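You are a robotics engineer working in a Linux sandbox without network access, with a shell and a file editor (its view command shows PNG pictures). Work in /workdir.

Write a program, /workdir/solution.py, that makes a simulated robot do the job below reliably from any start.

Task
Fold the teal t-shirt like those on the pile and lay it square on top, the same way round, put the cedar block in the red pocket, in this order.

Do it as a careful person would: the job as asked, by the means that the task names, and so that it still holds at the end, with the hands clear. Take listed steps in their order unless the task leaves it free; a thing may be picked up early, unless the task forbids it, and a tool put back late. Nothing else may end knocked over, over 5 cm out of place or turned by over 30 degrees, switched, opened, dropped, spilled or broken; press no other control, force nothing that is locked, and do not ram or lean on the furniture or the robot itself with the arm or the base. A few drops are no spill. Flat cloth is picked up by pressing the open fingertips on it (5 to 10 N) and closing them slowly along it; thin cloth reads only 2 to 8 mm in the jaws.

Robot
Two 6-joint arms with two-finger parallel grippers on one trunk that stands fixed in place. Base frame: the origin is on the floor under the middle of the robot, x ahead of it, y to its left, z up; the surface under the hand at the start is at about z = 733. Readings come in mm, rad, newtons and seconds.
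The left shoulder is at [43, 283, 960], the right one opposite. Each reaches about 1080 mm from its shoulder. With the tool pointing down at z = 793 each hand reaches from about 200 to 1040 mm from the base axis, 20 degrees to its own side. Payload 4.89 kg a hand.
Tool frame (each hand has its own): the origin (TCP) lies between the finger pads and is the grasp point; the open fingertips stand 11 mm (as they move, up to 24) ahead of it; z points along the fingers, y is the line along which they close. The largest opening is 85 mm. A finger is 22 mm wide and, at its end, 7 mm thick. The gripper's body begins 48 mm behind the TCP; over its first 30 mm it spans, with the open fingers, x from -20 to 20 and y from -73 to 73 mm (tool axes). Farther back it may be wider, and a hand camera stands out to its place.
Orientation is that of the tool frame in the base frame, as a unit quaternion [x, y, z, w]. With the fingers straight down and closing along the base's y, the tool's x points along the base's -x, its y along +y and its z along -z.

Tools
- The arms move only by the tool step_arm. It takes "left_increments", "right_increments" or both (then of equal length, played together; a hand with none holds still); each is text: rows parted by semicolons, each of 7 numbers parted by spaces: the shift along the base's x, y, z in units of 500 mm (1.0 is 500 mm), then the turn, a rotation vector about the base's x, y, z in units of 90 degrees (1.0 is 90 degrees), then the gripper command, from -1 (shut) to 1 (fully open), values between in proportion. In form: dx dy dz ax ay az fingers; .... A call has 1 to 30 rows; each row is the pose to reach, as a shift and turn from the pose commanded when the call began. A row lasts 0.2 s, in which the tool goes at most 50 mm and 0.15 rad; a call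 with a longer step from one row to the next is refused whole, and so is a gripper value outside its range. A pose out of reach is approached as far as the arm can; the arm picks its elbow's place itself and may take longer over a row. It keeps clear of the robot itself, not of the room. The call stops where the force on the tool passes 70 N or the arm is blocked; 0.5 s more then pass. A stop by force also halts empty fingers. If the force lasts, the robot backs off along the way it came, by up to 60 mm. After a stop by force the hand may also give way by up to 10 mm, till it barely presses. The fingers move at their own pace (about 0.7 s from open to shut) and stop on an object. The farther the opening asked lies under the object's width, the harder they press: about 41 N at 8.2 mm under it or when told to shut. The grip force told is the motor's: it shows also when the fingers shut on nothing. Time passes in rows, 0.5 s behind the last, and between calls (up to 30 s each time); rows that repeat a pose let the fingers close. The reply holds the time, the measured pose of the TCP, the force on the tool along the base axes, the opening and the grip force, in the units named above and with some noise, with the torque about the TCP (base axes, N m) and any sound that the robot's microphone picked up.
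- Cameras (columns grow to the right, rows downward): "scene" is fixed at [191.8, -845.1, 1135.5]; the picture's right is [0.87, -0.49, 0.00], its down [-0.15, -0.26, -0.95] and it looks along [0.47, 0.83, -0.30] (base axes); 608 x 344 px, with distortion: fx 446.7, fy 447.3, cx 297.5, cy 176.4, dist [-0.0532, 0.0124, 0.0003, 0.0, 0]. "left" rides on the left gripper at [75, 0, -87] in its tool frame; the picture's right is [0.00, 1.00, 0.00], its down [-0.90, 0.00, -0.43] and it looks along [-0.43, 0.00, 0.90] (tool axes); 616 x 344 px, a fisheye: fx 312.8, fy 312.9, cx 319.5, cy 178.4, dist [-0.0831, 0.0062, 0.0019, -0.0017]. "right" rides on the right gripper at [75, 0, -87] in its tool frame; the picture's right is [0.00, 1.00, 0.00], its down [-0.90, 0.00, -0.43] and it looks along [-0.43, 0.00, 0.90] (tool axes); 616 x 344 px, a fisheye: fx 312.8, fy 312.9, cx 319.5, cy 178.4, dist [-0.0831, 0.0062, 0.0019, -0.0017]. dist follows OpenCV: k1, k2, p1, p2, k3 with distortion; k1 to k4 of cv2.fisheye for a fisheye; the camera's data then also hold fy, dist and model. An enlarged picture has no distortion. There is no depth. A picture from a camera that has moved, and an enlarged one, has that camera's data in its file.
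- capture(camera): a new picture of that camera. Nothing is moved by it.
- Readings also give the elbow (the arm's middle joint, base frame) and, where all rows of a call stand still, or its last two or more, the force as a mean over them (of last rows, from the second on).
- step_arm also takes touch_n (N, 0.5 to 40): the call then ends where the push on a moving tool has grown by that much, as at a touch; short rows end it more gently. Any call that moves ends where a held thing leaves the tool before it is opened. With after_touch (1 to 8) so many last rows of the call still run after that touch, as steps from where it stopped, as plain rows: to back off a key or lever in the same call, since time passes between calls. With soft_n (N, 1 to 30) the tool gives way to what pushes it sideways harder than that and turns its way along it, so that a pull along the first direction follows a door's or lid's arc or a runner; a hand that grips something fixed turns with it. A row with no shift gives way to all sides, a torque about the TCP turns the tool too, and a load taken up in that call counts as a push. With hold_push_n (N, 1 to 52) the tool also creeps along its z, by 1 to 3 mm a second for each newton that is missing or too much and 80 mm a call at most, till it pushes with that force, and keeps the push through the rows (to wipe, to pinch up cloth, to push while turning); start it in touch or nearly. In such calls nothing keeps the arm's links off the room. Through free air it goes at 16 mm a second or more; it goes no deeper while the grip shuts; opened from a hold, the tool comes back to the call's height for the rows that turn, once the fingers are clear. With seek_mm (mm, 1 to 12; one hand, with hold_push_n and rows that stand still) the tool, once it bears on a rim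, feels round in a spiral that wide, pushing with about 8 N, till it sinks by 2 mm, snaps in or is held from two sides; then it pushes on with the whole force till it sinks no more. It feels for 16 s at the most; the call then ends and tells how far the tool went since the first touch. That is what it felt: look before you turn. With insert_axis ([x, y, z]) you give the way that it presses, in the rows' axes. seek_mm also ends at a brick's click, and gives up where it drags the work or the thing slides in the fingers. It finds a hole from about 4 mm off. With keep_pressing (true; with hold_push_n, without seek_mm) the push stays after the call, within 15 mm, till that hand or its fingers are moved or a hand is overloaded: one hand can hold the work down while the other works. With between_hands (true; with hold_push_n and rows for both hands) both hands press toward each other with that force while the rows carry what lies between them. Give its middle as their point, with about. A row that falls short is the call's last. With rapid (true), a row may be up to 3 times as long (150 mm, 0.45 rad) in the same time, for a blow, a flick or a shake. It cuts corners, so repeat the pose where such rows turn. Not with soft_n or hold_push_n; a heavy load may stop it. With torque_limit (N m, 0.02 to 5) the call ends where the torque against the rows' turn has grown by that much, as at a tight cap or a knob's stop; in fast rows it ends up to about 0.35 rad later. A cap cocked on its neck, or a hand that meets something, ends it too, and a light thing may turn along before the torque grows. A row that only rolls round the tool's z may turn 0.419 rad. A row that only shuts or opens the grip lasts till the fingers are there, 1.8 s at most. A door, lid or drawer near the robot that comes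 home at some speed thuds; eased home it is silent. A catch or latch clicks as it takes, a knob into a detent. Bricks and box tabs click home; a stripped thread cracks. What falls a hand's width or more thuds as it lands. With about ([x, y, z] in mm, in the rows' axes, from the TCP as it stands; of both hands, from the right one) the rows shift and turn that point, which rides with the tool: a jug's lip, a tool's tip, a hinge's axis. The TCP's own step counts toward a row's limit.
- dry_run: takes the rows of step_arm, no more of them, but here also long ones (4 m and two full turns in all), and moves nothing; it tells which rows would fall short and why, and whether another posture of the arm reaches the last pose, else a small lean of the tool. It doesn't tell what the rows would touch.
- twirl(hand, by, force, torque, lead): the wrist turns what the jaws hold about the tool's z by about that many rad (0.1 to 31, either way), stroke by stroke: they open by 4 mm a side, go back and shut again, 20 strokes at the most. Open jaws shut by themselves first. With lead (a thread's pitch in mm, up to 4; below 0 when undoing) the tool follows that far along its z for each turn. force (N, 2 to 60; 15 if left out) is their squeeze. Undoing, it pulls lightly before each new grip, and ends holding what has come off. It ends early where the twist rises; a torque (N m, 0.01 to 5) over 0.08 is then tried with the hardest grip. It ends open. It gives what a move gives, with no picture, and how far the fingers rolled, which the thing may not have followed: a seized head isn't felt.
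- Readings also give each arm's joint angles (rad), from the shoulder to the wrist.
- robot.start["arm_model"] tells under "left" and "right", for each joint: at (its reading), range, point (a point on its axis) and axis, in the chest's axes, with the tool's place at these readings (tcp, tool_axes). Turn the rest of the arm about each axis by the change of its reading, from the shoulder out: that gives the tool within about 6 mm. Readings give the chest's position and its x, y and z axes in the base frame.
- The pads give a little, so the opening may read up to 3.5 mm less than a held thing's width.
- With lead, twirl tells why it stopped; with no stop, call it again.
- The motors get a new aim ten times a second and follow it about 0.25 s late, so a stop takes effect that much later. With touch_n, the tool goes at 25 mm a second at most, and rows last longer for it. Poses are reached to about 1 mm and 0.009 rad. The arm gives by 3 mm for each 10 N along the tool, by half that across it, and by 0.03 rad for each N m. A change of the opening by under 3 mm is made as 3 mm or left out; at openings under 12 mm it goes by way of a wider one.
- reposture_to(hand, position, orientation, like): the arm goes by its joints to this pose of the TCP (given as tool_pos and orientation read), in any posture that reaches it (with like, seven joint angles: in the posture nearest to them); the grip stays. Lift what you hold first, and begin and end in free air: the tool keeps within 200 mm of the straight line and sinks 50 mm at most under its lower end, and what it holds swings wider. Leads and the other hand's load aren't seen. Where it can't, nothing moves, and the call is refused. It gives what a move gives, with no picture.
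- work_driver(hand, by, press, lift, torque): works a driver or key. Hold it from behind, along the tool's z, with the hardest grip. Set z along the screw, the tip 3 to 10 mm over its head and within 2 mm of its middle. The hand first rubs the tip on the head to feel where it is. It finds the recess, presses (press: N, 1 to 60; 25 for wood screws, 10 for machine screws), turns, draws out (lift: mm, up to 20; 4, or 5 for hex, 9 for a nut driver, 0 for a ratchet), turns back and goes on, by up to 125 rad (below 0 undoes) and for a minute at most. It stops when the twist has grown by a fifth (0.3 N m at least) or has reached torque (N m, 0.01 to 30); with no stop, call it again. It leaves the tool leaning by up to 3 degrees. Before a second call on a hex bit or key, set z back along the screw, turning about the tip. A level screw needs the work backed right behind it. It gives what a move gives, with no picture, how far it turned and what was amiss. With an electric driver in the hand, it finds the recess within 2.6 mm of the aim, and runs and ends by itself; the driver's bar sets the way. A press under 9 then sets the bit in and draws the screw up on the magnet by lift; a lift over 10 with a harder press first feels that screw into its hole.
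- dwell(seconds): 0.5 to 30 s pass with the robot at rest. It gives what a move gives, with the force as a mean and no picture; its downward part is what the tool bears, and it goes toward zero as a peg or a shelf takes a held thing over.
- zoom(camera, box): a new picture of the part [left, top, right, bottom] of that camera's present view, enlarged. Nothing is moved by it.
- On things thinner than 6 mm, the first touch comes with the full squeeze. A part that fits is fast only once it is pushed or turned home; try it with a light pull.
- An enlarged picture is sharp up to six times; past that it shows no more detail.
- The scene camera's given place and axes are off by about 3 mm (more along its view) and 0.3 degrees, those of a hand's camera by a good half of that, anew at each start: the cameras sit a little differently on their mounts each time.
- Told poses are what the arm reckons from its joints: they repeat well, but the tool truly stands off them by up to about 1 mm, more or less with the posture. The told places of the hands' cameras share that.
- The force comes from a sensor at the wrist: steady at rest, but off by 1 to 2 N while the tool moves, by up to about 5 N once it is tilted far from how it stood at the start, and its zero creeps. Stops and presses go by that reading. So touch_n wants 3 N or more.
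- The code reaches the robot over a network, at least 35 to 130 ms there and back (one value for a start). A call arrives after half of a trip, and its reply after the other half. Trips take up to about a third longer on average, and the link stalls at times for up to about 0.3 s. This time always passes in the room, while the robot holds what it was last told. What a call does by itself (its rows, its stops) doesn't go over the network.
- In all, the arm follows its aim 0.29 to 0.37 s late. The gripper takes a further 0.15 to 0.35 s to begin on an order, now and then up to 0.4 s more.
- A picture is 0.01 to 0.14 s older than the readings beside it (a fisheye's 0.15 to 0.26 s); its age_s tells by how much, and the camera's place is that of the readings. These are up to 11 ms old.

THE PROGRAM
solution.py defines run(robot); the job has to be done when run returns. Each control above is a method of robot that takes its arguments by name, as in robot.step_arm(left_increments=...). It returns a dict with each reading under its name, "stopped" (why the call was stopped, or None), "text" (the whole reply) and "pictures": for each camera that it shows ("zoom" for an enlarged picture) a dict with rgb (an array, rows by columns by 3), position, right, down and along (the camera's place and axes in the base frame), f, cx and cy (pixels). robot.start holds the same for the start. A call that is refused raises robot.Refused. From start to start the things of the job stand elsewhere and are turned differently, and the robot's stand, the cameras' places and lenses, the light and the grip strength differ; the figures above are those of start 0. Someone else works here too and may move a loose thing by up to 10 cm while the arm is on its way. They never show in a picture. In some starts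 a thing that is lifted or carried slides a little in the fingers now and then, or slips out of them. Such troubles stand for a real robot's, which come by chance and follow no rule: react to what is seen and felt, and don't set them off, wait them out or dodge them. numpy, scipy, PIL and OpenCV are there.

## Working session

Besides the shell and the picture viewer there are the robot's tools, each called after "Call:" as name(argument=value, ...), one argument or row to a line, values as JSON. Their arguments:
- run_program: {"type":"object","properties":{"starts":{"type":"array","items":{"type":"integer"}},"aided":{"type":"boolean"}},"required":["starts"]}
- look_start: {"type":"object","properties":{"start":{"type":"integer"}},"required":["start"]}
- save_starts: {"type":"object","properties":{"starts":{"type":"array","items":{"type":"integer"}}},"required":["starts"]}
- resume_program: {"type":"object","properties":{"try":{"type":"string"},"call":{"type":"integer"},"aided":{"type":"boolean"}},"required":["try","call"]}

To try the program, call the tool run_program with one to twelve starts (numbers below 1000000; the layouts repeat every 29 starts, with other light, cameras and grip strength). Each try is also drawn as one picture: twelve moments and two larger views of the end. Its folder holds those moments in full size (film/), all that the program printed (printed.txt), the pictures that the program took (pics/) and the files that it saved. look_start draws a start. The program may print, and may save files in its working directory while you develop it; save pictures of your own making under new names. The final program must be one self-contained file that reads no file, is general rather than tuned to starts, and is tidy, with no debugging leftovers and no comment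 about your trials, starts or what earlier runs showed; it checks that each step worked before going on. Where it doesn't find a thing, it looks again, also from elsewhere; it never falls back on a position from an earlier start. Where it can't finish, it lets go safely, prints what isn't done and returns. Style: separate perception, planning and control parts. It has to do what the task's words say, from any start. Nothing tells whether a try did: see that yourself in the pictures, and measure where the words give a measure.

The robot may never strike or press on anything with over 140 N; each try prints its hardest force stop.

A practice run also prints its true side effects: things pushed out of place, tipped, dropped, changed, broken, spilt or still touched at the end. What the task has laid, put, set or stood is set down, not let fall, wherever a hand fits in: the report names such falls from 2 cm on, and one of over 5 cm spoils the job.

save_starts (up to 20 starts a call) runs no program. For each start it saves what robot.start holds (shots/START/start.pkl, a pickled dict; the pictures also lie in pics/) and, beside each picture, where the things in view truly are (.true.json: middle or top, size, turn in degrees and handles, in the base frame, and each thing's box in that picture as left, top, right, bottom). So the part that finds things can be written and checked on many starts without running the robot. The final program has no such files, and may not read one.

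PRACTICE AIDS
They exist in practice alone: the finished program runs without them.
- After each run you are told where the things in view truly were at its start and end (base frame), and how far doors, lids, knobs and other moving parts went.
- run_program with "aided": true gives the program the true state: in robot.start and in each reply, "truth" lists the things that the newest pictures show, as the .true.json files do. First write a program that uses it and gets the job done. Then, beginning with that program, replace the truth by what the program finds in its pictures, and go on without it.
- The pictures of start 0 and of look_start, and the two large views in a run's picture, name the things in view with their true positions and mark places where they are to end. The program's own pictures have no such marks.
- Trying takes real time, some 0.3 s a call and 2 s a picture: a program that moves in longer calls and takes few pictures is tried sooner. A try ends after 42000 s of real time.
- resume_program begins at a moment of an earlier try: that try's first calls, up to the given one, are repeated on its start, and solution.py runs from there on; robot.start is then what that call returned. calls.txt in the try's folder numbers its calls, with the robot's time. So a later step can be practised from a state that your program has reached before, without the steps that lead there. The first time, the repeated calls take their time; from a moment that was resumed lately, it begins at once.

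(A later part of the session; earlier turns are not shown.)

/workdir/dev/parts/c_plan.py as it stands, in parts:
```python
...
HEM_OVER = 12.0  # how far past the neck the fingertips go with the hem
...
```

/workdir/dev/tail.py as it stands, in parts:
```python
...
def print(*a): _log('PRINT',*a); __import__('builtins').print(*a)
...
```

Call:
run_program(
  starts=[89,97,99,103,107,109,112,115],
  aided=true,
)

```text
start 89: the program ran to its end; ended at 255 s after 156 calls; force stops 0; side effects: none; picture: runs/015_start89/film.png
truly, at the start (base frame, mm): teal t-shirt middle [741.0, -45.0, 742.0], its own corners (two of the hem, then the upper outer ends) [[942.0, -243.0, 741.0], [993.0, 87.0, 741.0], [653.0, 210.0, 741.0], [584.0, -263.0, 741.0]], the middle of its top edge [552.0, -36.0, 741.0], 100% lying open; cedar block middle [783.0, -365.0, 753.0], turned 159.0 degrees; red pocket top [578.0, 368.0, 744.0], turned -97.0 degrees; keeping tray middle [716.0, 393.0, 747.0], turned -97.0 degrees; folded teal t-shirt middle [754.0, 384.0, 773.0]; folded teal t-shirt middle [749.0, 390.0, 753.0]; shallow basket middle [578.0, -428.0, 764.0], turned -97.0 degrees
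truly, at the end (base frame, mm): teal t-shirt middle [720.0, 389.0, 791.0], its own corners (two of the hem, then the upper outer ends) [[847.0, 412.0, 794.0], [850.0, 354.0, 800.0], [723.0, 446.0, 789.0], [729.0, 326.0, 795.0]], the middle of its top edge [817.0, 376.0, 801.0], 26% lying open; cedar block middle [580.0, 367.0, 761.0], turned 173.0 degrees; red pocket top [578.0, 368.0, 744.0], turned -97.0 degrees; shallow basket middle [578.0, -428.0, 764.0], turned -97.0 degrees; keeping tray middle [716.0, 393.0, 747.0], turned -97.0 degrees; folded teal t-shirt middle [754.0, 384.0, 770.0]; folded teal t-shirt middle [749.0, 390.0, 752.0]; numbering press knob middle [799.0, -486.0, 814.0], turned to -0.0 degrees (shut 0.0, open 18.0); numbering press middle [803.0, -486.0, 782.0], turned -97.0 degrees
truly, parts that move: postal scale tare key slides from 0 (shut) to 3 (open) mm: -0 at the start, -0 to -0 on the way, -0 at the end; library seal press lever turns from 0 (shut) to 26 (open) degrees: -0 at the start, -0 to -0 on the way, -0 at the end; postage printer print key slides from 0 (shut) to 3 (open) mm: -0 at the start, -0 to -0 on the way, -0 at the end; numbering press knob turns from 0 (shut) to 18 (open) degrees: -0 at the start, -0 to -0 on the way, -0 at the end; desk right top drawer slides from 0 (shut) to 360 (open) mm: 0 at the start, 0 to 0 on the way, 0 at the end; desk right second drawer slides from 0 (shut) to 360 (open) mm: 45.1 at the start, 45.1 to 45.1 on the way, 45.1 at the end; library seal press seal die slides from 0 (shut) to 16 (open) mm: -0 at the start, -0 to -0 on the way, -0 at the end; sleeve heat sealer bar turns from 0 (shut) to 24 (open) degrees: -0 at the start, -0 to -0 on the way, -0 at the end

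start 97: the program ran to its end; ended at 320 s after 176 calls; force stops 0; side effects: none; picture: runs/015_start97/film.png
truly, at the start (base frame, mm): teal t-shirt middle [816.0, 201.0, 739.0], its own corners (two of the hem, then the upper outer ends) [[552.0, 310.0, 738.0], [628.0, -14.0, 739.0], [985.0, -19.0, 740.0], [870.0, 473.0, 740.0]], the middle of its top edge [1013.0, 247.0, 738.0], 100% lying open; cedar block middle [884.0, -111.0, 751.0], turned -174.0 degrees; red pocket top [574.0, 548.0, 742.0], turned -85.0 degrees; shallow basket middle [719.0, -215.0, 762.0], turned -85.0 degrees; folded teal t-shirt middle [743.0, 599.0, 770.0]; keeping tray middle [704.0, 600.0, 745.0], turned -85.0 degrees; folded teal t-shirt middle [736.0, 604.0, 750.0]; numbering press knob middle [947.0, -227.0, 812.0], turned to -0.0 degrees (shut 0.0, open 18.0); desk right top drawer middle [739.0, -79.0, 583.0], slid to 0.0 (shut 0.0, open 360.0); numbering press middle [951.0, -227.0, 780.0], turned -85.0 degrees; sleeved postcard middle [933.0, 575.0, 737.0], turned -84.0 degrees
truly, at the end (base frame, mm): teal t-shirt middle [723.0, 600.0, 780.0], its own corners (two of the hem, then the upper outer ends) [[848.0, 660.0, 787.0], [855.0, 580.0, 785.0], [719.0, 659.0, 779.0], [741.0, 540.0, 782.0]], the middle of its top edge [817.0, 612.0, 782.0], 26% lying open; cedar block middle [575.0, 549.0, 759.0], turned -179.0 degrees; red pocket top [574.0, 548.0, 742.0], turned -85.0 degrees; shallow basket middle [719.0, -215.0, 762.0], turned -85.0 degrees; keeping tray middle [704.0, 600.0, 745.0], turned -85.0 degrees; folded teal t-shirt middle [743.0, 599.0, 762.0]; folded teal t-shirt middle [736.0, 604.0, 748.0]
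truly, parts that move: numbering press knob turns from 0 (shut) to 18 (open) degrees: -0 at the start, -0 to -0 on the way, -0 at the end; desk right top drawer slides from 0 (shut) to 360 (open) mm: 0 at the start, 0 to 0 on the way, 0 at the end; postal scale tare key slides from 0 (shut) to 3 (open) mm: -0 at the start, -0 to -0 on the way, -0 at the end; library seal press lever turns from 0 (shut) to 26 (open) degrees: -0 at the start, -0 to -0 on the way, -0 at the end; library seal press seal die slides from 0 (shut) to 16 (open) mm: -0 at the start, -0 to -0 on the way, -0 at the end; postage printer print key slides from 0 (shut) to 3 (open) mm: -0 at the start, -0 to -0 on the way, -0 at the end; sleeve heat sealer bar turns from 0 (shut) to 24 (open) degrees: -0 at the start, -0 to -0 on the way, -0 at the end; desk right second drawer slides from 0 (shut) to 360 (open) mm: 0 at the start, 0 to 0 on the way, 0 at the end

start 99: the program ran to its end; ended at 304 s after 179 calls; force stops 0; side effects: none; picture: runs/015_start99/film.png
truly, at the start (base frame, mm): teal t-shirt middle [701.0, 125.0, 724.0], its own corners (two of the hem, then the upper outer ends) [[471.0, 292.0, 722.0], [469.0, -40.0, 723.0], [819.0, -82.0, 724.0], [819.0, 375.0, 723.0]], the middle of its top edge [901.0, 121.0, 722.0], 100% lying open; cedar block middle [815.0, -176.0, 735.0], turned -174.0 degrees; red pocket top [448.0, 424.0, 726.0], turned -81.0 degrees; folded teal t-shirt middle [613.0, 485.0, 754.0]; keeping tray middle [574.0, 484.0, 729.0], turned -81.0 degrees; folded teal t-shirt middle [606.0, 490.0, 734.0]; shallow basket middle [607.0, -276.0, 746.0], turned -83.0 degrees; numbering press knob middle [840.0, -299.0, 796.0],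 turned to -0.0 degrees (shut 0.0, open 18.0); numbering press middle [843.0, -298.0, 764.0], turned -84.0 degrees; sleeved postcard middle [813.0, 503.0, 721.0], turned -83.0 degrees; desk right top drawer middle [592.0, -158.0, 568.0], slid to 37.2 (shut 0.0, open 360.0)
truly, at the end (base frame, mm): teal t-shirt middle [596.0, 477.0, 764.0], its own corners (two of the hem, then the upper outer ends) [[708.0, 549.0, 767.0], [729.0, 472.0, 767.0], [609.0, 482.0, 757.0], [629.0, 418.0, 766.0]], the middle of its top edge [688.0, 508.0, 765.0], 25% lying open; cedar block middle [450.0, 422.0, 743.0], turned -169.0 degrees; red pocket top [448.0, 424.0, 726.0], turned -81.0 degrees; folded teal t-shirt middle [614.0, 485.0, 746.0]; keeping tray middle [574.0, 484.0, 729.0], turned -81.0 degrees; shallow basket middle [607.0, -276.0, 746.0], turned -83.0 degrees; folded teal t-shirt middle [607.0, 490.0, 732.0]; numbering press knob middle [840.0, -299.0, 796.0], turned to -0.0 degrees (shut 0.0, open 18.0); sleeved postcard middle [813.0, 503.0, 721.0], turned -83.0 degrees; numbering press middle [843.0, -298.0, 764.0], turned -84.0 degrees
truly, parts that move: numbering press knob turns from 0 (shut) to 18 (open) degrees: -0 at the start, -0 to -0 on the way, -0 at the end; desk right top drawer slides from 0 (shut) to 360 (open) mm: 37.2 at the start, 37.2 to 37.2 on the way, 37.2 at the end; postage printer print key slides from 0 (shut) to 3 (open) mm: -0 at the start, -0 to -0 on the way, -0 at the end; postal scale tare key slides from 0 (shut) to 3 (open) mm: -0 at the start, -0 to -0 on the way, -0 at the end; library seal press lever turns from 0 (shut) to 26 (open) degrees: -0 at the start, -0 to -0 on the way, -0 at the end; sleeve heat sealer bar turns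 from 0 (shut) to 24 (open) degrees: -0 at the start, -0 to -0 on the way, -0 at the end; library seal press seal die slides from 0 (shut) to 16 (open) mm: -0 at the start, -0 to -0 on the way, -0 at the end

start 103: the program ran to its end; ended at 305 s after 165 calls; force stops 0; side effects: none; picture: runs/015_start103/film.png
truly, at the start (base frame, mm): teal t-shirt middle [853.0, 19.0, 727.0], its own corners (two of the hem, then the upper outer ends) [[1078.0, -159.0, 726.0], [1086.0, 174.0, 726.0], [740.0, 264.0, 726.0], [767.0, -61.0, 746.0]], the middle of its top edge [651.0, 14.0, 726.0], 98% lying open; cedar block middle [928.0, -311.0, 738.0], turned 175.0 degrees; red pocket top [647.0, 391.0, 729.0], turned -89.0 degrees; folded teal t-shirt middle [819.0, 430.0, 758.0]; keeping tray middle [780.0, 433.0, 732.0], turned -89.0 degrees; folded teal t-shirt middle [813.0, 435.0, 738.0]; shallow basket middle [724.0, -392.0, 749.0], turned -91.0 degrees
truly, at the end (base frame, mm): teal t-shirt middle [800.0, 434.0, 774.0], its own corners (two of the hem, then the upper outer ends) [[932.0, 460.0, 776.0], [928.0, 400.0, 769.0], [821.0, 499.0, 778.0], [788.0, 443.0, 768.0]], the middle of its top edge [901.0, 427.0, 784.0], 24% lying open; cedar block middle [649.0, 389.0, 746.0], turned -179.0 degrees; red pocket top [647.0, 391.0, 729.0], turned -89.0 degrees; shallow basket middle [724.0, -392.0, 749.0], turned -91.0 degrees; keeping tray middle [780.0, 433.0, 732.0], turned -89.0 degrees; folded teal t-shirt middle [819.0, 430.0, 754.0]; folded teal t-shirt middle [813.0, 435.0, 737.0]
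truly, parts that move: desk right top drawer slides from 0 (shut) to 360 (open) mm: 59.6 at the start, 59.6 to 59.6 on the way, 59.6 at the end; postal scale tare key slides from 0 (shut) to 3 (open) mm: -0 at the start, -0 to -0 on the way, -0 at the end; numbering press knob turns from 0 (shut) to 18 (open) degrees: -0 at the start, -0 to -0 on the way, -0 at the end; library seal press lever turns from 0 (shut) to 26 (open) degrees: -0 at the start, -0 to -0 on the way, -0 at the end; library seal press seal die slides from 0 (shut) to 16 (open) mm: -0 at the start, -0 to -0 on the way, -0 at the end; postage printer print key slides from 0 (shut) to 3 (open) mm: -0 at the start, -0 to -0 on the way, -0 at the end; sleeve heat sealer bar turns from 0 (shut) to 24 (open) degrees: -0 at the start, -0 to -0 on the way, -0 at the end; desk right second drawer slides from 0 (shut) to 360 (open) mm: 0 at the start, 0 to 0 on the way, 0 at the end

start 107: the program ran to its end; ended at 266 s after 157 calls; force stops 0; side effects: none; picture: runs/015_start107/film.png
truly, at the start (base frame, mm): teal t-shirt middle [663.0, 73.0, 724.0], its own corners (two of the hem, then the upper outer ends) [[889.0, -94.0, 723.0], [886.0, 236.0, 723.0], [537.0, 315.0, 723.0], [669.0, -42.0, 741.0]], the middle of its top edge [459.0, 60.0, 723.0], 96% lying open; cedar block middle [717.0, -253.0, 735.0], turned -154.0 degrees; red pocket top [441.0, 450.0, 726.0], turned -90.0 degrees; folded teal t-shirt middle [614.0, 484.0, 755.0]; folded teal t-shirt middle [608.0, 490.0, 735.0]; keeping tray middle [575.0, 489.0, 729.0], turned -90.0 degrees; numbering press knob middle [760.0, -373.0, 796.0], turned to -0.0 degrees (shut 0.0, open 18.0); sleeved postcard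 middle [823.0, 426.0, 722.0], turned 91.0 degrees; shallow basket middle [534.0, -339.0, 746.0], turned -90.0 degrees; numbering press middle [764.0, -373.0, 764.0], turned -90.0 degrees; postage printer print key middle [1028.0, -165.0, 851.0], slid to -0.0 (shut 0.0, open 3.0); lot ticket middle [824.0, 596.0, 722.0], turned -92.0 degrees; postal scale tare key middle [934.0, -13.0, 743.0], slid to -0.0 (shut 0.0, open 3.0); desk right top drawer middle [567.0, -206.0, 568.0], slid to 0.0 (shut 0.0, open 360.0)
truly, at the end (base frame, mm): teal t-shirt middle [596.0, 489.0, 770.0], its own corners (two of the hem, then the upper outer ends) [[733.0, 533.0, 779.0], [728.0, 474.0, 773.0], [606.0, 547.0, 779.0], [580.0, 465.0, 765.0]], the middle of its top edge [691.0, 488.0, 775.0], 25% lying open; cedar block middle [442.0, 450.0, 743.0], turned 179.0 degrees; red pocket top [441.0, 450.0, 726.0], turned -90.0 degrees; shallow basket middle [534.0, -339.0, 746.0], turned -90.0 degrees; folded teal t-shirt middle [613.0, 484.0, 751.0]; keeping tray middle [575.0, 489.0, 729.0], turned -90.0 degrees; folded teal t-shirt middle [608.0, 490.0, 733.0]; numbering press knob middle [760.0, -373.0, 796.0], turned to -0.0 degrees (shut 0.0, open 18.0); numbering press middle [764.0, -373.0, 764.0], turned -90.0 degrees; sleeved postcard middle [823.0, 426.0, 722.0], turned 91.0 degrees
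truly, parts that move: numbering press knob turns from 0 (shut) to 18 (open) degrees: -0 at the start, -0 to -0 on the way, -0 at the end; postage printer print key slides from 0 (shut) to 3 (open) mm: -0 at the start, -0 to -0 on the way, -0 at the end; postal scale tare key slides from 0 (shut) to 3 (open) mm: -0 at the start, -0 to -0 on the way, -0 at the end; desk right top drawer slides from 0 (shut) to 360 (open) mm: 0 at the start, 0 to 0 on the way, 0 at the end; desk right second drawer slides from 0 (shut) to 360 (open) mm: 0 at the start, 0 to 0 on the way, 0 at the end; library seal press lever turns from 0 (shut) to 26 (open) degrees: -0 at the start, -0 to -0 on the way, -0 at the end; sleeve heat sealer bar turns from 0 (shut) to 24 (open) degrees: -0 at the start, -0 to -0 on the way, -0 at the end

start 109: the program ran to its end; ended at 313 s after 178 calls; force stops 0; side effects: none; picture: runs/015_start109/film.png
truly, at the start (base frame, mm): teal t-shirt middle [747.0, -40.0, 733.0], its own corners (two of the hem, then the upper outer ends) [[559.0, 178.0, 731.0], [487.0, -147.0, 732.0], [808.0, -305.0, 732.0], [876.0, 62.0, 753.0]], the middle of its top edge [947.0, -77.0, 731.0], 99% lying open; cedar block middle [807.0, -348.0, 744.0], turned 177.0 degrees; red pocket top [535.0, 391.0, 735.0], turned -92.0 degrees; folded teal t-shirt middle [709.0, 420.0, 763.0]; keeping tray middle [670.0, 426.0, 738.0], turned -92.0 degrees; folded teal t-shirt middle [703.0, 426.0, 743.0]; shallow basket middle [615.0, -393.0, 755.0], turned -91.0 degrees
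truly, at the end (base frame, mm): teal t-shirt middle [675.0, 430.0, 772.0], its own corners (two of the hem, then the upper outer ends) [[802.0, 458.0, 776.0], [802.0, 421.0, 774.0], [696.0, 490.0, 781.0], [671.0, 376.0, 770.0]], the middle of its top edge [773.0, 422.0, 775.0], 26% lying open; cedar block middle [537.0, 391.0, 752.0], turned 177.0 degrees; red pocket top [535.0, 391.0, 735.0], turned -92.0 degrees; shallow basket middle [615.0, -393.0, 755.0], turned -91.0 degrees; keeping tray middle [670.0, 426.0, 738.0], turned -92.0 degrees; folded teal t-shirt middle [709.0, 420.0, 754.0]; folded teal t-shirt middle [703.0, 426.0, 740.0]; numbering press knob middle [840.0, -470.0, 805.0], turned to -0.0 degrees (shut 0.0, open 18.0); numbering press middle [843.0, -470.0, 773.0], turned -90.0 degrees
truly, parts that move: library seal press lever turns from 0 (shut) to 26 (open) degrees: -0 at the start, -0 to -0 on the way, -0 at the end; postal scale tare key slides from 0 (shut) to 3 (open) mm: -0 at the start, -0 to -0 on the way, -0 at the end; postage printer print key slides from 0 (shut) to 3 (open) mm: -0 at the start, -0 to -0 on the way, -0 at the end; numbering press knob turns from 0 (shut) to 18 (open) degrees: -0 at the start, -0 to -0 on the way, -0 at the end; library seal press seal die slides from 0 (shut) to 16 (open) mm: -0 at the start, -0 to -0 on the way, -0 at the end; desk right top drawer slides from 0 (shut) to 360 (open) mm: 0 at the start, 0 to 0 on the way, 0 at the end; sleeve heat sealer bar turns from 0 (shut) to 24 (open) degrees: -0 at the start, -0 to -0 on the way, -0 at the end; desk right second drawer slides from 0 (shut) to 360 (open) mm: 66.2 at the start, 66.2 to 66.2 on the way, 66.2 at the end

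start 112: the program ran to its end; ended at 315 s after 180 calls; force stops 0; side effects: none; picture: runs/015_start112/film.png
truly, at the start (base frame, mm): teal t-shirt middle [793.0, 223.0, 723.0], its own corners (two of the hem, then the upper outer ends) [[534.0, 337.0, 723.0], [603.0, 12.0, 723.0], [962.0, 4.0, 724.0], [859.0, 471.0, 732.0]], the middle of its top edge [987.0, 270.0, 723.0], 100% lying open; cedar block middle [894.0, -86.0, 735.0], turned -154.0 degrees; red pocket top [536.0, 553.0, 726.0], turned -82.0 degrees; folded teal t-shirt middle [702.0, 613.0, 755.0]; keeping tray middle [663.0, 612.0, 729.0], turned -82.0 degrees; folded teal t-shirt middle [695.0, 618.0, 735.0]
truly, at the end (base frame, mm): teal t-shirt middle [690.0, 612.0, 764.0], its own corners (two of the hem, then the upper outer ends) [[818.0, 695.0, 761.0], [816.0, 610.0, 768.0], [675.0, 614.0, 757.0], [704.0, 557.0, 766.0]], the middle of its top edge [782.0, 630.0, 773.0], 26% lying open; cedar block middle [538.0, 553.0, 743.0], turned 9.0 degrees; red pocket top [536.0, 553.0, 726.0], turned -82.0 degrees; shallow basket middle [704.0, -196.0, 746.0], turned -84.0 degrees; keeping tray middle [663.0, 612.0, 729.0], turned -82.0 degrees; folded teal t-shirt middle [702.0, 613.0, 746.0]; folded teal t-shirt middle [696.0, 618.0, 732.0]
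truly, parts that move: numbering press knob turns from 0 (shut) to 18 (open) degrees: -0 at the start, -0 to -0 on the way, -0 at the end; desk right top drawer slides from 0 (shut) to 360 (open) mm: 0 at the start, 0 to 0 on the way, 0 at the end; postal scale tare key slides from 0 (shut) to 3 (open) mm: -0 at the start, -0 to -0 on the way, -0 at the end; desk right second drawer slides from 0 (shut) to 360 (open) mm: 0 at the start, 0 to 0 on the way, 0 at the end; library seal press lever turns from 0 (shut) to 26 (open) degrees: -0 at the start, -0 to -0 on the way, -0 at the end; postage printer print key slides from 0 (shut) to 3 (open) mm: -0 at the start, -0 to -0 on the way, -0 at the end; sleeve heat sealer bar turns from 0 (shut) to 24 (open) degrees: -0 at the start, -0 to -0 on the way, -0 at the end; library seal press seal die slides from 0 (shut) to 16 (open) mm: -0 at the start, -0 to -0 on the way, -0 at the end

start 115: the program ran to its end; ended at 272 s after 154 calls; force stops 0; side effects: none; picture: runs/015_start115/film.png
truly, at the start (base frame, mm): teal t-shirt middle [679.0, 69.0, 736.0], its own corners (two of the hem, then the upper outer ends) [[460.0, 253.0, 735.0], [435.0, -79.0, 736.0], [774.0, -191.0, 737.0], [812.0, 312.0, 737.0]], the middle of its top edge [881.0, 54.0, 735.0], 100% lying open; cedar block middle [784.0, -240.0, 748.0], turned -164.0 degrees; red pocket top [429.0, 423.0, 739.0], turned -85.0 degrees; folded teal t-shirt middle [599.0, 473.0, 767.0]; numbering press knob middle [800.0, -360.0, 809.0], turned to -0.0 degrees (shut 0.0, open 18.0); keeping tray middle [560.0, 474.0, 742.0], turned -85.0 degrees; folded teal t-shirt middle [592.0, 478.0, 747.0]; shallow basket middle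 [572.0, -342.0, 759.0], turned -86.0 degrees; numbering press middle [804.0, -360.0, 777.0], turned -86.0 degrees; sleeved postcard middle [805.0, 442.0, 734.0], turned -85.0 degrees; postal scale tare key middle [948.0, 13.0, 756.0], slid to -0.0 (shut 0.0, open 3.0); lot ticket middle [794.0, 612.0, 734.0], turned -88.0 degrees
truly, at the end (base frame, mm): teal t-shirt middle [573.0, 449.0, 790.0], its own corners (two of the hem, then the upper outer ends) [[657.0, 533.0, 786.0], [657.0, 430.0, 785.0], [543.0, 504.0, 792.0], [522.0, 403.0, 786.0]], the middle of its top edge [631.0, 471.0, 785.0], 18% lying open; cedar block middle [432.0, 422.0, 756.0], turned -176.0 degrees; red pocket top [429.0, 423.0, 739.0], turned -85.0 degrees; shallow basket middle [572.0, -342.0, 759.0], turned -86.0 degrees; folded teal t-shirt middle [598.0, 472.0, 764.0]; keeping tray middle [560.0, 474.0, 742.0], turned -85.0 degrees; folded teal t-shirt middle [592.0, 478.0, 746.0]; numbering press knob middle [800.0, -360.0, 809.0], turned to -0.0 degrees (shut 0.0, open 18.0); numbering press middle [804.0, -360.0, 777.0], turned -86.0 degrees; sleeved postcard middle [805.0, 442.0, 734.0], turned -85.0 degrees
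truly, parts that move: numbering press knob turns from 0 (shut) to 18 (open) degrees: -0 at the start, -0 to -0 on the way, -0 at the end; postal scale tare key slides from 0 (shut) to 3 (open) mm: -0 at the start, -0 to -0 on the way, -0 at the end; postage printer print key slides from 0 (shut) to 3 (open) mm: -0 at the start, -0 to -0 on the way, -0 at the end; library seal press lever turns from 0 (shut) to 26 (open) degrees: -0 at the start, -0 to -0 on the way, -0 at the end; desk right top drawer slides from 0 (shut) to 360 (open) mm: 0 at the start, 0 to 0 on the way, 0 at the end; desk right second drawer slides from 0 (shut) to 360 (open) mm: 0 at the start, 0 to 0 on the way, 0 at the end; sleeve heat sealer bar turns from 0 (shut) to 24 (open) degrees: -0 at the start, -0 to -0 on the way, -0 at the end
```

```bash
cd /workdir && python3 dev/show.py 1,2,3,-2,-1 '^(var|T|half|strip|packet|stack|grip|pat)' | sed 's/; pat//g' | cut -c1-1100
```

```text
# 89 var 0 1 36 22 4 0; grip l 4.6 r 4.6; T4 mid 5 top 26; half 89.3 turn 0.1; grip l 2.7 r 2.7; T6 mid 7 top 25; strip 426 hemw 181 w 178; grip l 6.1 r 3.0; T13 mid 12 top 38 neckhem 414.0 470.0 470.0; packet 226.3 184.8; grip l 10.3; stack -126.2 -99.1 110.7 92.1 pile 108.6 90.2; TS mid 12 top 34 c -22 0 neck 76 -3 hem 102 36 111 -22 cor -105 -92 72 -81 65 90 -114 80; 
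# 97 var 1 2 36 22 4 0; grip r 3.1 l 3.5; T4 mid 5 top 21; half 86.8 turn 0.3; grip l 2.4 r 2.8; T6 mid 7 top 36; strip 431 hemw 180 w 178; grip l 3.1 r 2.8; T13 mid 12 top 41 neckhem 419.0 470.0 471.0; packet 229.5 182.8; grip l 10.1 -1 -1 -5 -4 -7 -6 1 -3 -5 -7 -10 -6 -10; stack -112.4 -89.5 115.5 92.3 pile 106.4 89.1; TS mid 4 top 24 c -9 0 neck 86 2 hem 122 47 120 -33 cor -99 -82 86 -83 111 58 -95 86; 
# 99 var 0 2 42 30 6 0; grip r 4.8 l 4.8; T4 mid 4 top 22; half 86.7 turn 0.2; grip l 3.1 r 2.7; T6 mid 7 top 39; strip 425 hemw 184 w 177; grip l 6.7 r 4.0; T13 mid 12 top 34 neckhem 417.0 463.0 468.0; packet 228.2 187.1; grip l 10.1 -1 -8 2 -1 -5 0 -1 -5 -4 -5 -8 -5 -11; stack -113.6 -103.8 117.2 90.5 pile 107.8 91.1; TS mid 3 top 28 c -10 -5 neck 86 9 hem 112 46 120 -33 cor -88 -99 96 -72 103 57 -101 75; 
# 103 var 1 1 42 30 6 0; grip r 3.2; grip l 3.2; T4 mid 4 top 20; half 78.6 turn -0.8; grip r 3.2 l 4.8; T6 mid 7 top 28; strip 423 hemw 173 w 169; grip l 4.4 r 3.2; T13 mid 11 top 33 neckhem 423.0 472.0 479.0; packet 230.8 173.8; grip l 10.8; stack -112.6 -91.9 122.7 93.2 pile 107.2 89.7; TS mid 10 top 33 c -14 4 neck 87 -7 hem 119 25 113 -35 cor 73 -86 94 67 -91 94 -109 -78; 
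# 107 var 0 1 36 22 -4 30; grip r 4.0 l 3.2; T4 mid 3 top 23; half 87.4 turn -0.2; grip r 3.2 l 2.8; T6 mid 6 top 30; strip 428 hemw 181 w 179; grip l 4.4 r 3.6; T13 mid 11 top 38 neckhem 415.0 481.0 473.0; packet 237.9 183.5; grip l 10.4; stack -114.4 -94.0 130.6 94.7 pile 108.0 90.1; TS mid 8 top 35 c -13 3 neck 82 1 hem 125 45 119 -14 cor 90 -75 125 45 -94 95 -106 -88; 
# 109 var 1 2 36 22 -4 30; grip l 3.7 r 4.1; T4 mid 7 top 31; half 78.2 turn -2.9; grip r 4.1 l 3.7; T6 mid 9 top 35; strip 432 hemw 167 w 174; grip l 3.7 r 3.7; T13 mid 14 top 47 neckhem 417.0 478.0 478.0; packet 233.3 179.9; grip l 11.6 -12 -11 -2 -1 -5 -7 -1 -7 -6 -9 -11 -4 -9; stack -127.5 -90.0 105.4 93.7 pile 108.2 90.2; TS mid 3 top 22 c -27 6 neck 71 -1 hem 99 36 100 -1 cor -119 -81 87 -81 76 88 -113 87; 
# 112 var 0 2 42 22 0 30; grip r 3.2 l 4.5; T4 mid 5 top 23; half 91.2 turn -0.4; grip l 3.5 r 2.4; T6 mid 8 top 44; strip 430 hemw 193 w 182; grip l 2.4 r 2.4; T13 mid 13 top 47 neckhem 413.0 469.0 470.0; packet 230.1 189.8; grip l 10.9 -14 -10 -5 -4 -8 -6 -1 -5 -7 -6 -10 -7 -10; stack -113.4 -97.0 125.9 97.4 pile 108.4 91.1; TS mid 4 top 26 c -5 -1 neck 89 1 hem 135 60 119 -24 cor -89 -93 108 -55 130 66 -95 77; 
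# 115 var 1 1 42 22 0 30; grip l 3.5 r 3.5; T4 mid 5 top 19; half 90.3 turn -0.3; grip r 3.2 l 3.5; T6 mid 7 top 32; strip 431 hemw 179 w 171; grip l 4.9 r 3.2; T13 mid 12 top 43 neckhem 416.0 478.0 477.0; packet 233.4 176.1; grip l 13.2; stack -112.1 -126.1 105.0 93.4 pile 106.6 89.3; TS mid 17 top 61 c -21 -23 neck 39 -7 hem 71 52 61 -51 cor 51 -84 51 93 -71 58 -87 -94; 
```

View /workdir/dev/v.jpg

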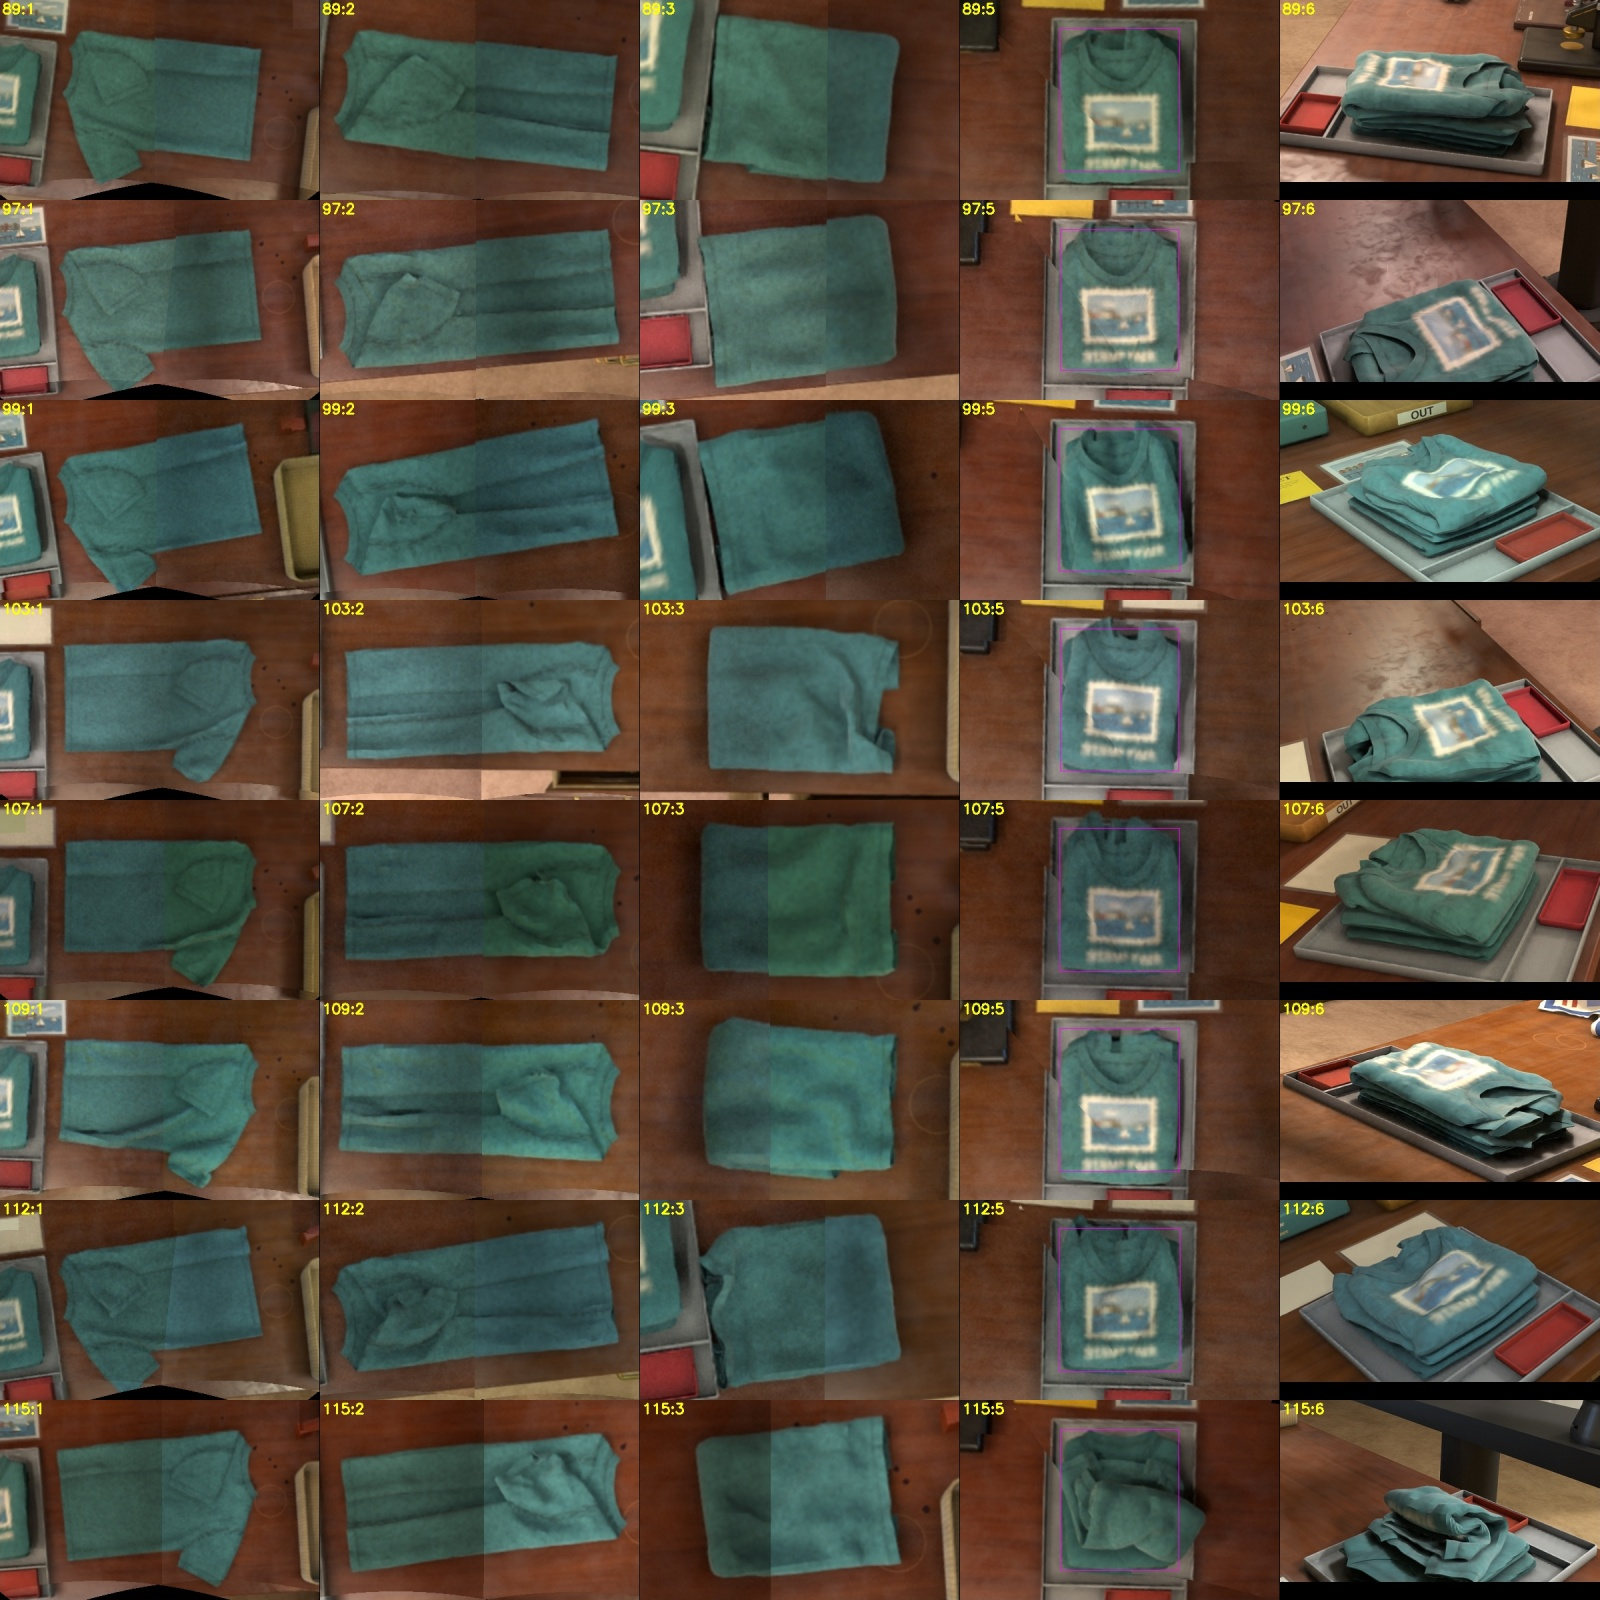

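```bash
cd /workdir
cp -r dev/parts dev/parts_015; ls runs/015_start115/film | tr '\n' ' '; awk '$2>135 && $2<195' runs/015_start115/calls.txt | tr '\n' ';'; python3 - <<'E'
import cv2,glob,numpy as np,re
fs=[]
for d in sorted(glob.glob('/workdir/runs/015_*')):
    t=int(re.findall(r'lay_on_pile t(\d+)',open(d+'/log.txt').read())[0]); print(d[-3:],t,end=' ')
    fs+=[(f,int(re.findall(r'_(\d+)s',f)[-1])-t) for f in sorted(glob.glob(d+'/film/*.png')) if t-17<=int(re.findall(r'_(\d+)s',f)[-1])<=t+(14 if '115' in d else 1)]
ims=[cv2.putText(cv2.imread(f),f[23:26]+' %d'%t,(5,25),0,.7,(0,255,255),2) for f,t in fs][-6:]
ims+= [ims[0]*0]*(-len(ims)%3)
cv2.imwrite('/workdir/dev/v.jpg',np.vstack([np.hstack(ims[i:i+3]) for i in range(0,len(ims),3)]))
E
```

```text
00_0s.png 01_19s.png 02_40s.png 03_59s.png 04_77s.png 05_97s.png 06_108s.png 07_131s.png 08_161s.png 09_197s.png 10_234s.png 11_272s.png 80 135.1 s capture;81 137.4 s step_arm;82 138.5 s dwell;83 138.6 s capture;84 138.7 s capture;85 138.9 s capture;86 141.2 s step_arm;87 141.3 s zoom;88 143.1 s step_arm;89 144.2 s dwell;90 144.3 s capture;91 145.7 s step_arm;92 148.5 s step_arm;93 152.9 s step_arm;94 154.3 s step_arm;95 161.2 s step_arm;96 163.8 s step_arm;97 169.4 s step_arm;98 170.8 s step_arm;99 172.6 s step_arm;100 176.4 s step_arm;101 183.2 s step_arm;102 190.0 s step_arm;103 205 107 167 109 176 112 172 115 173 t89 160 t97 179 t99 170 
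```

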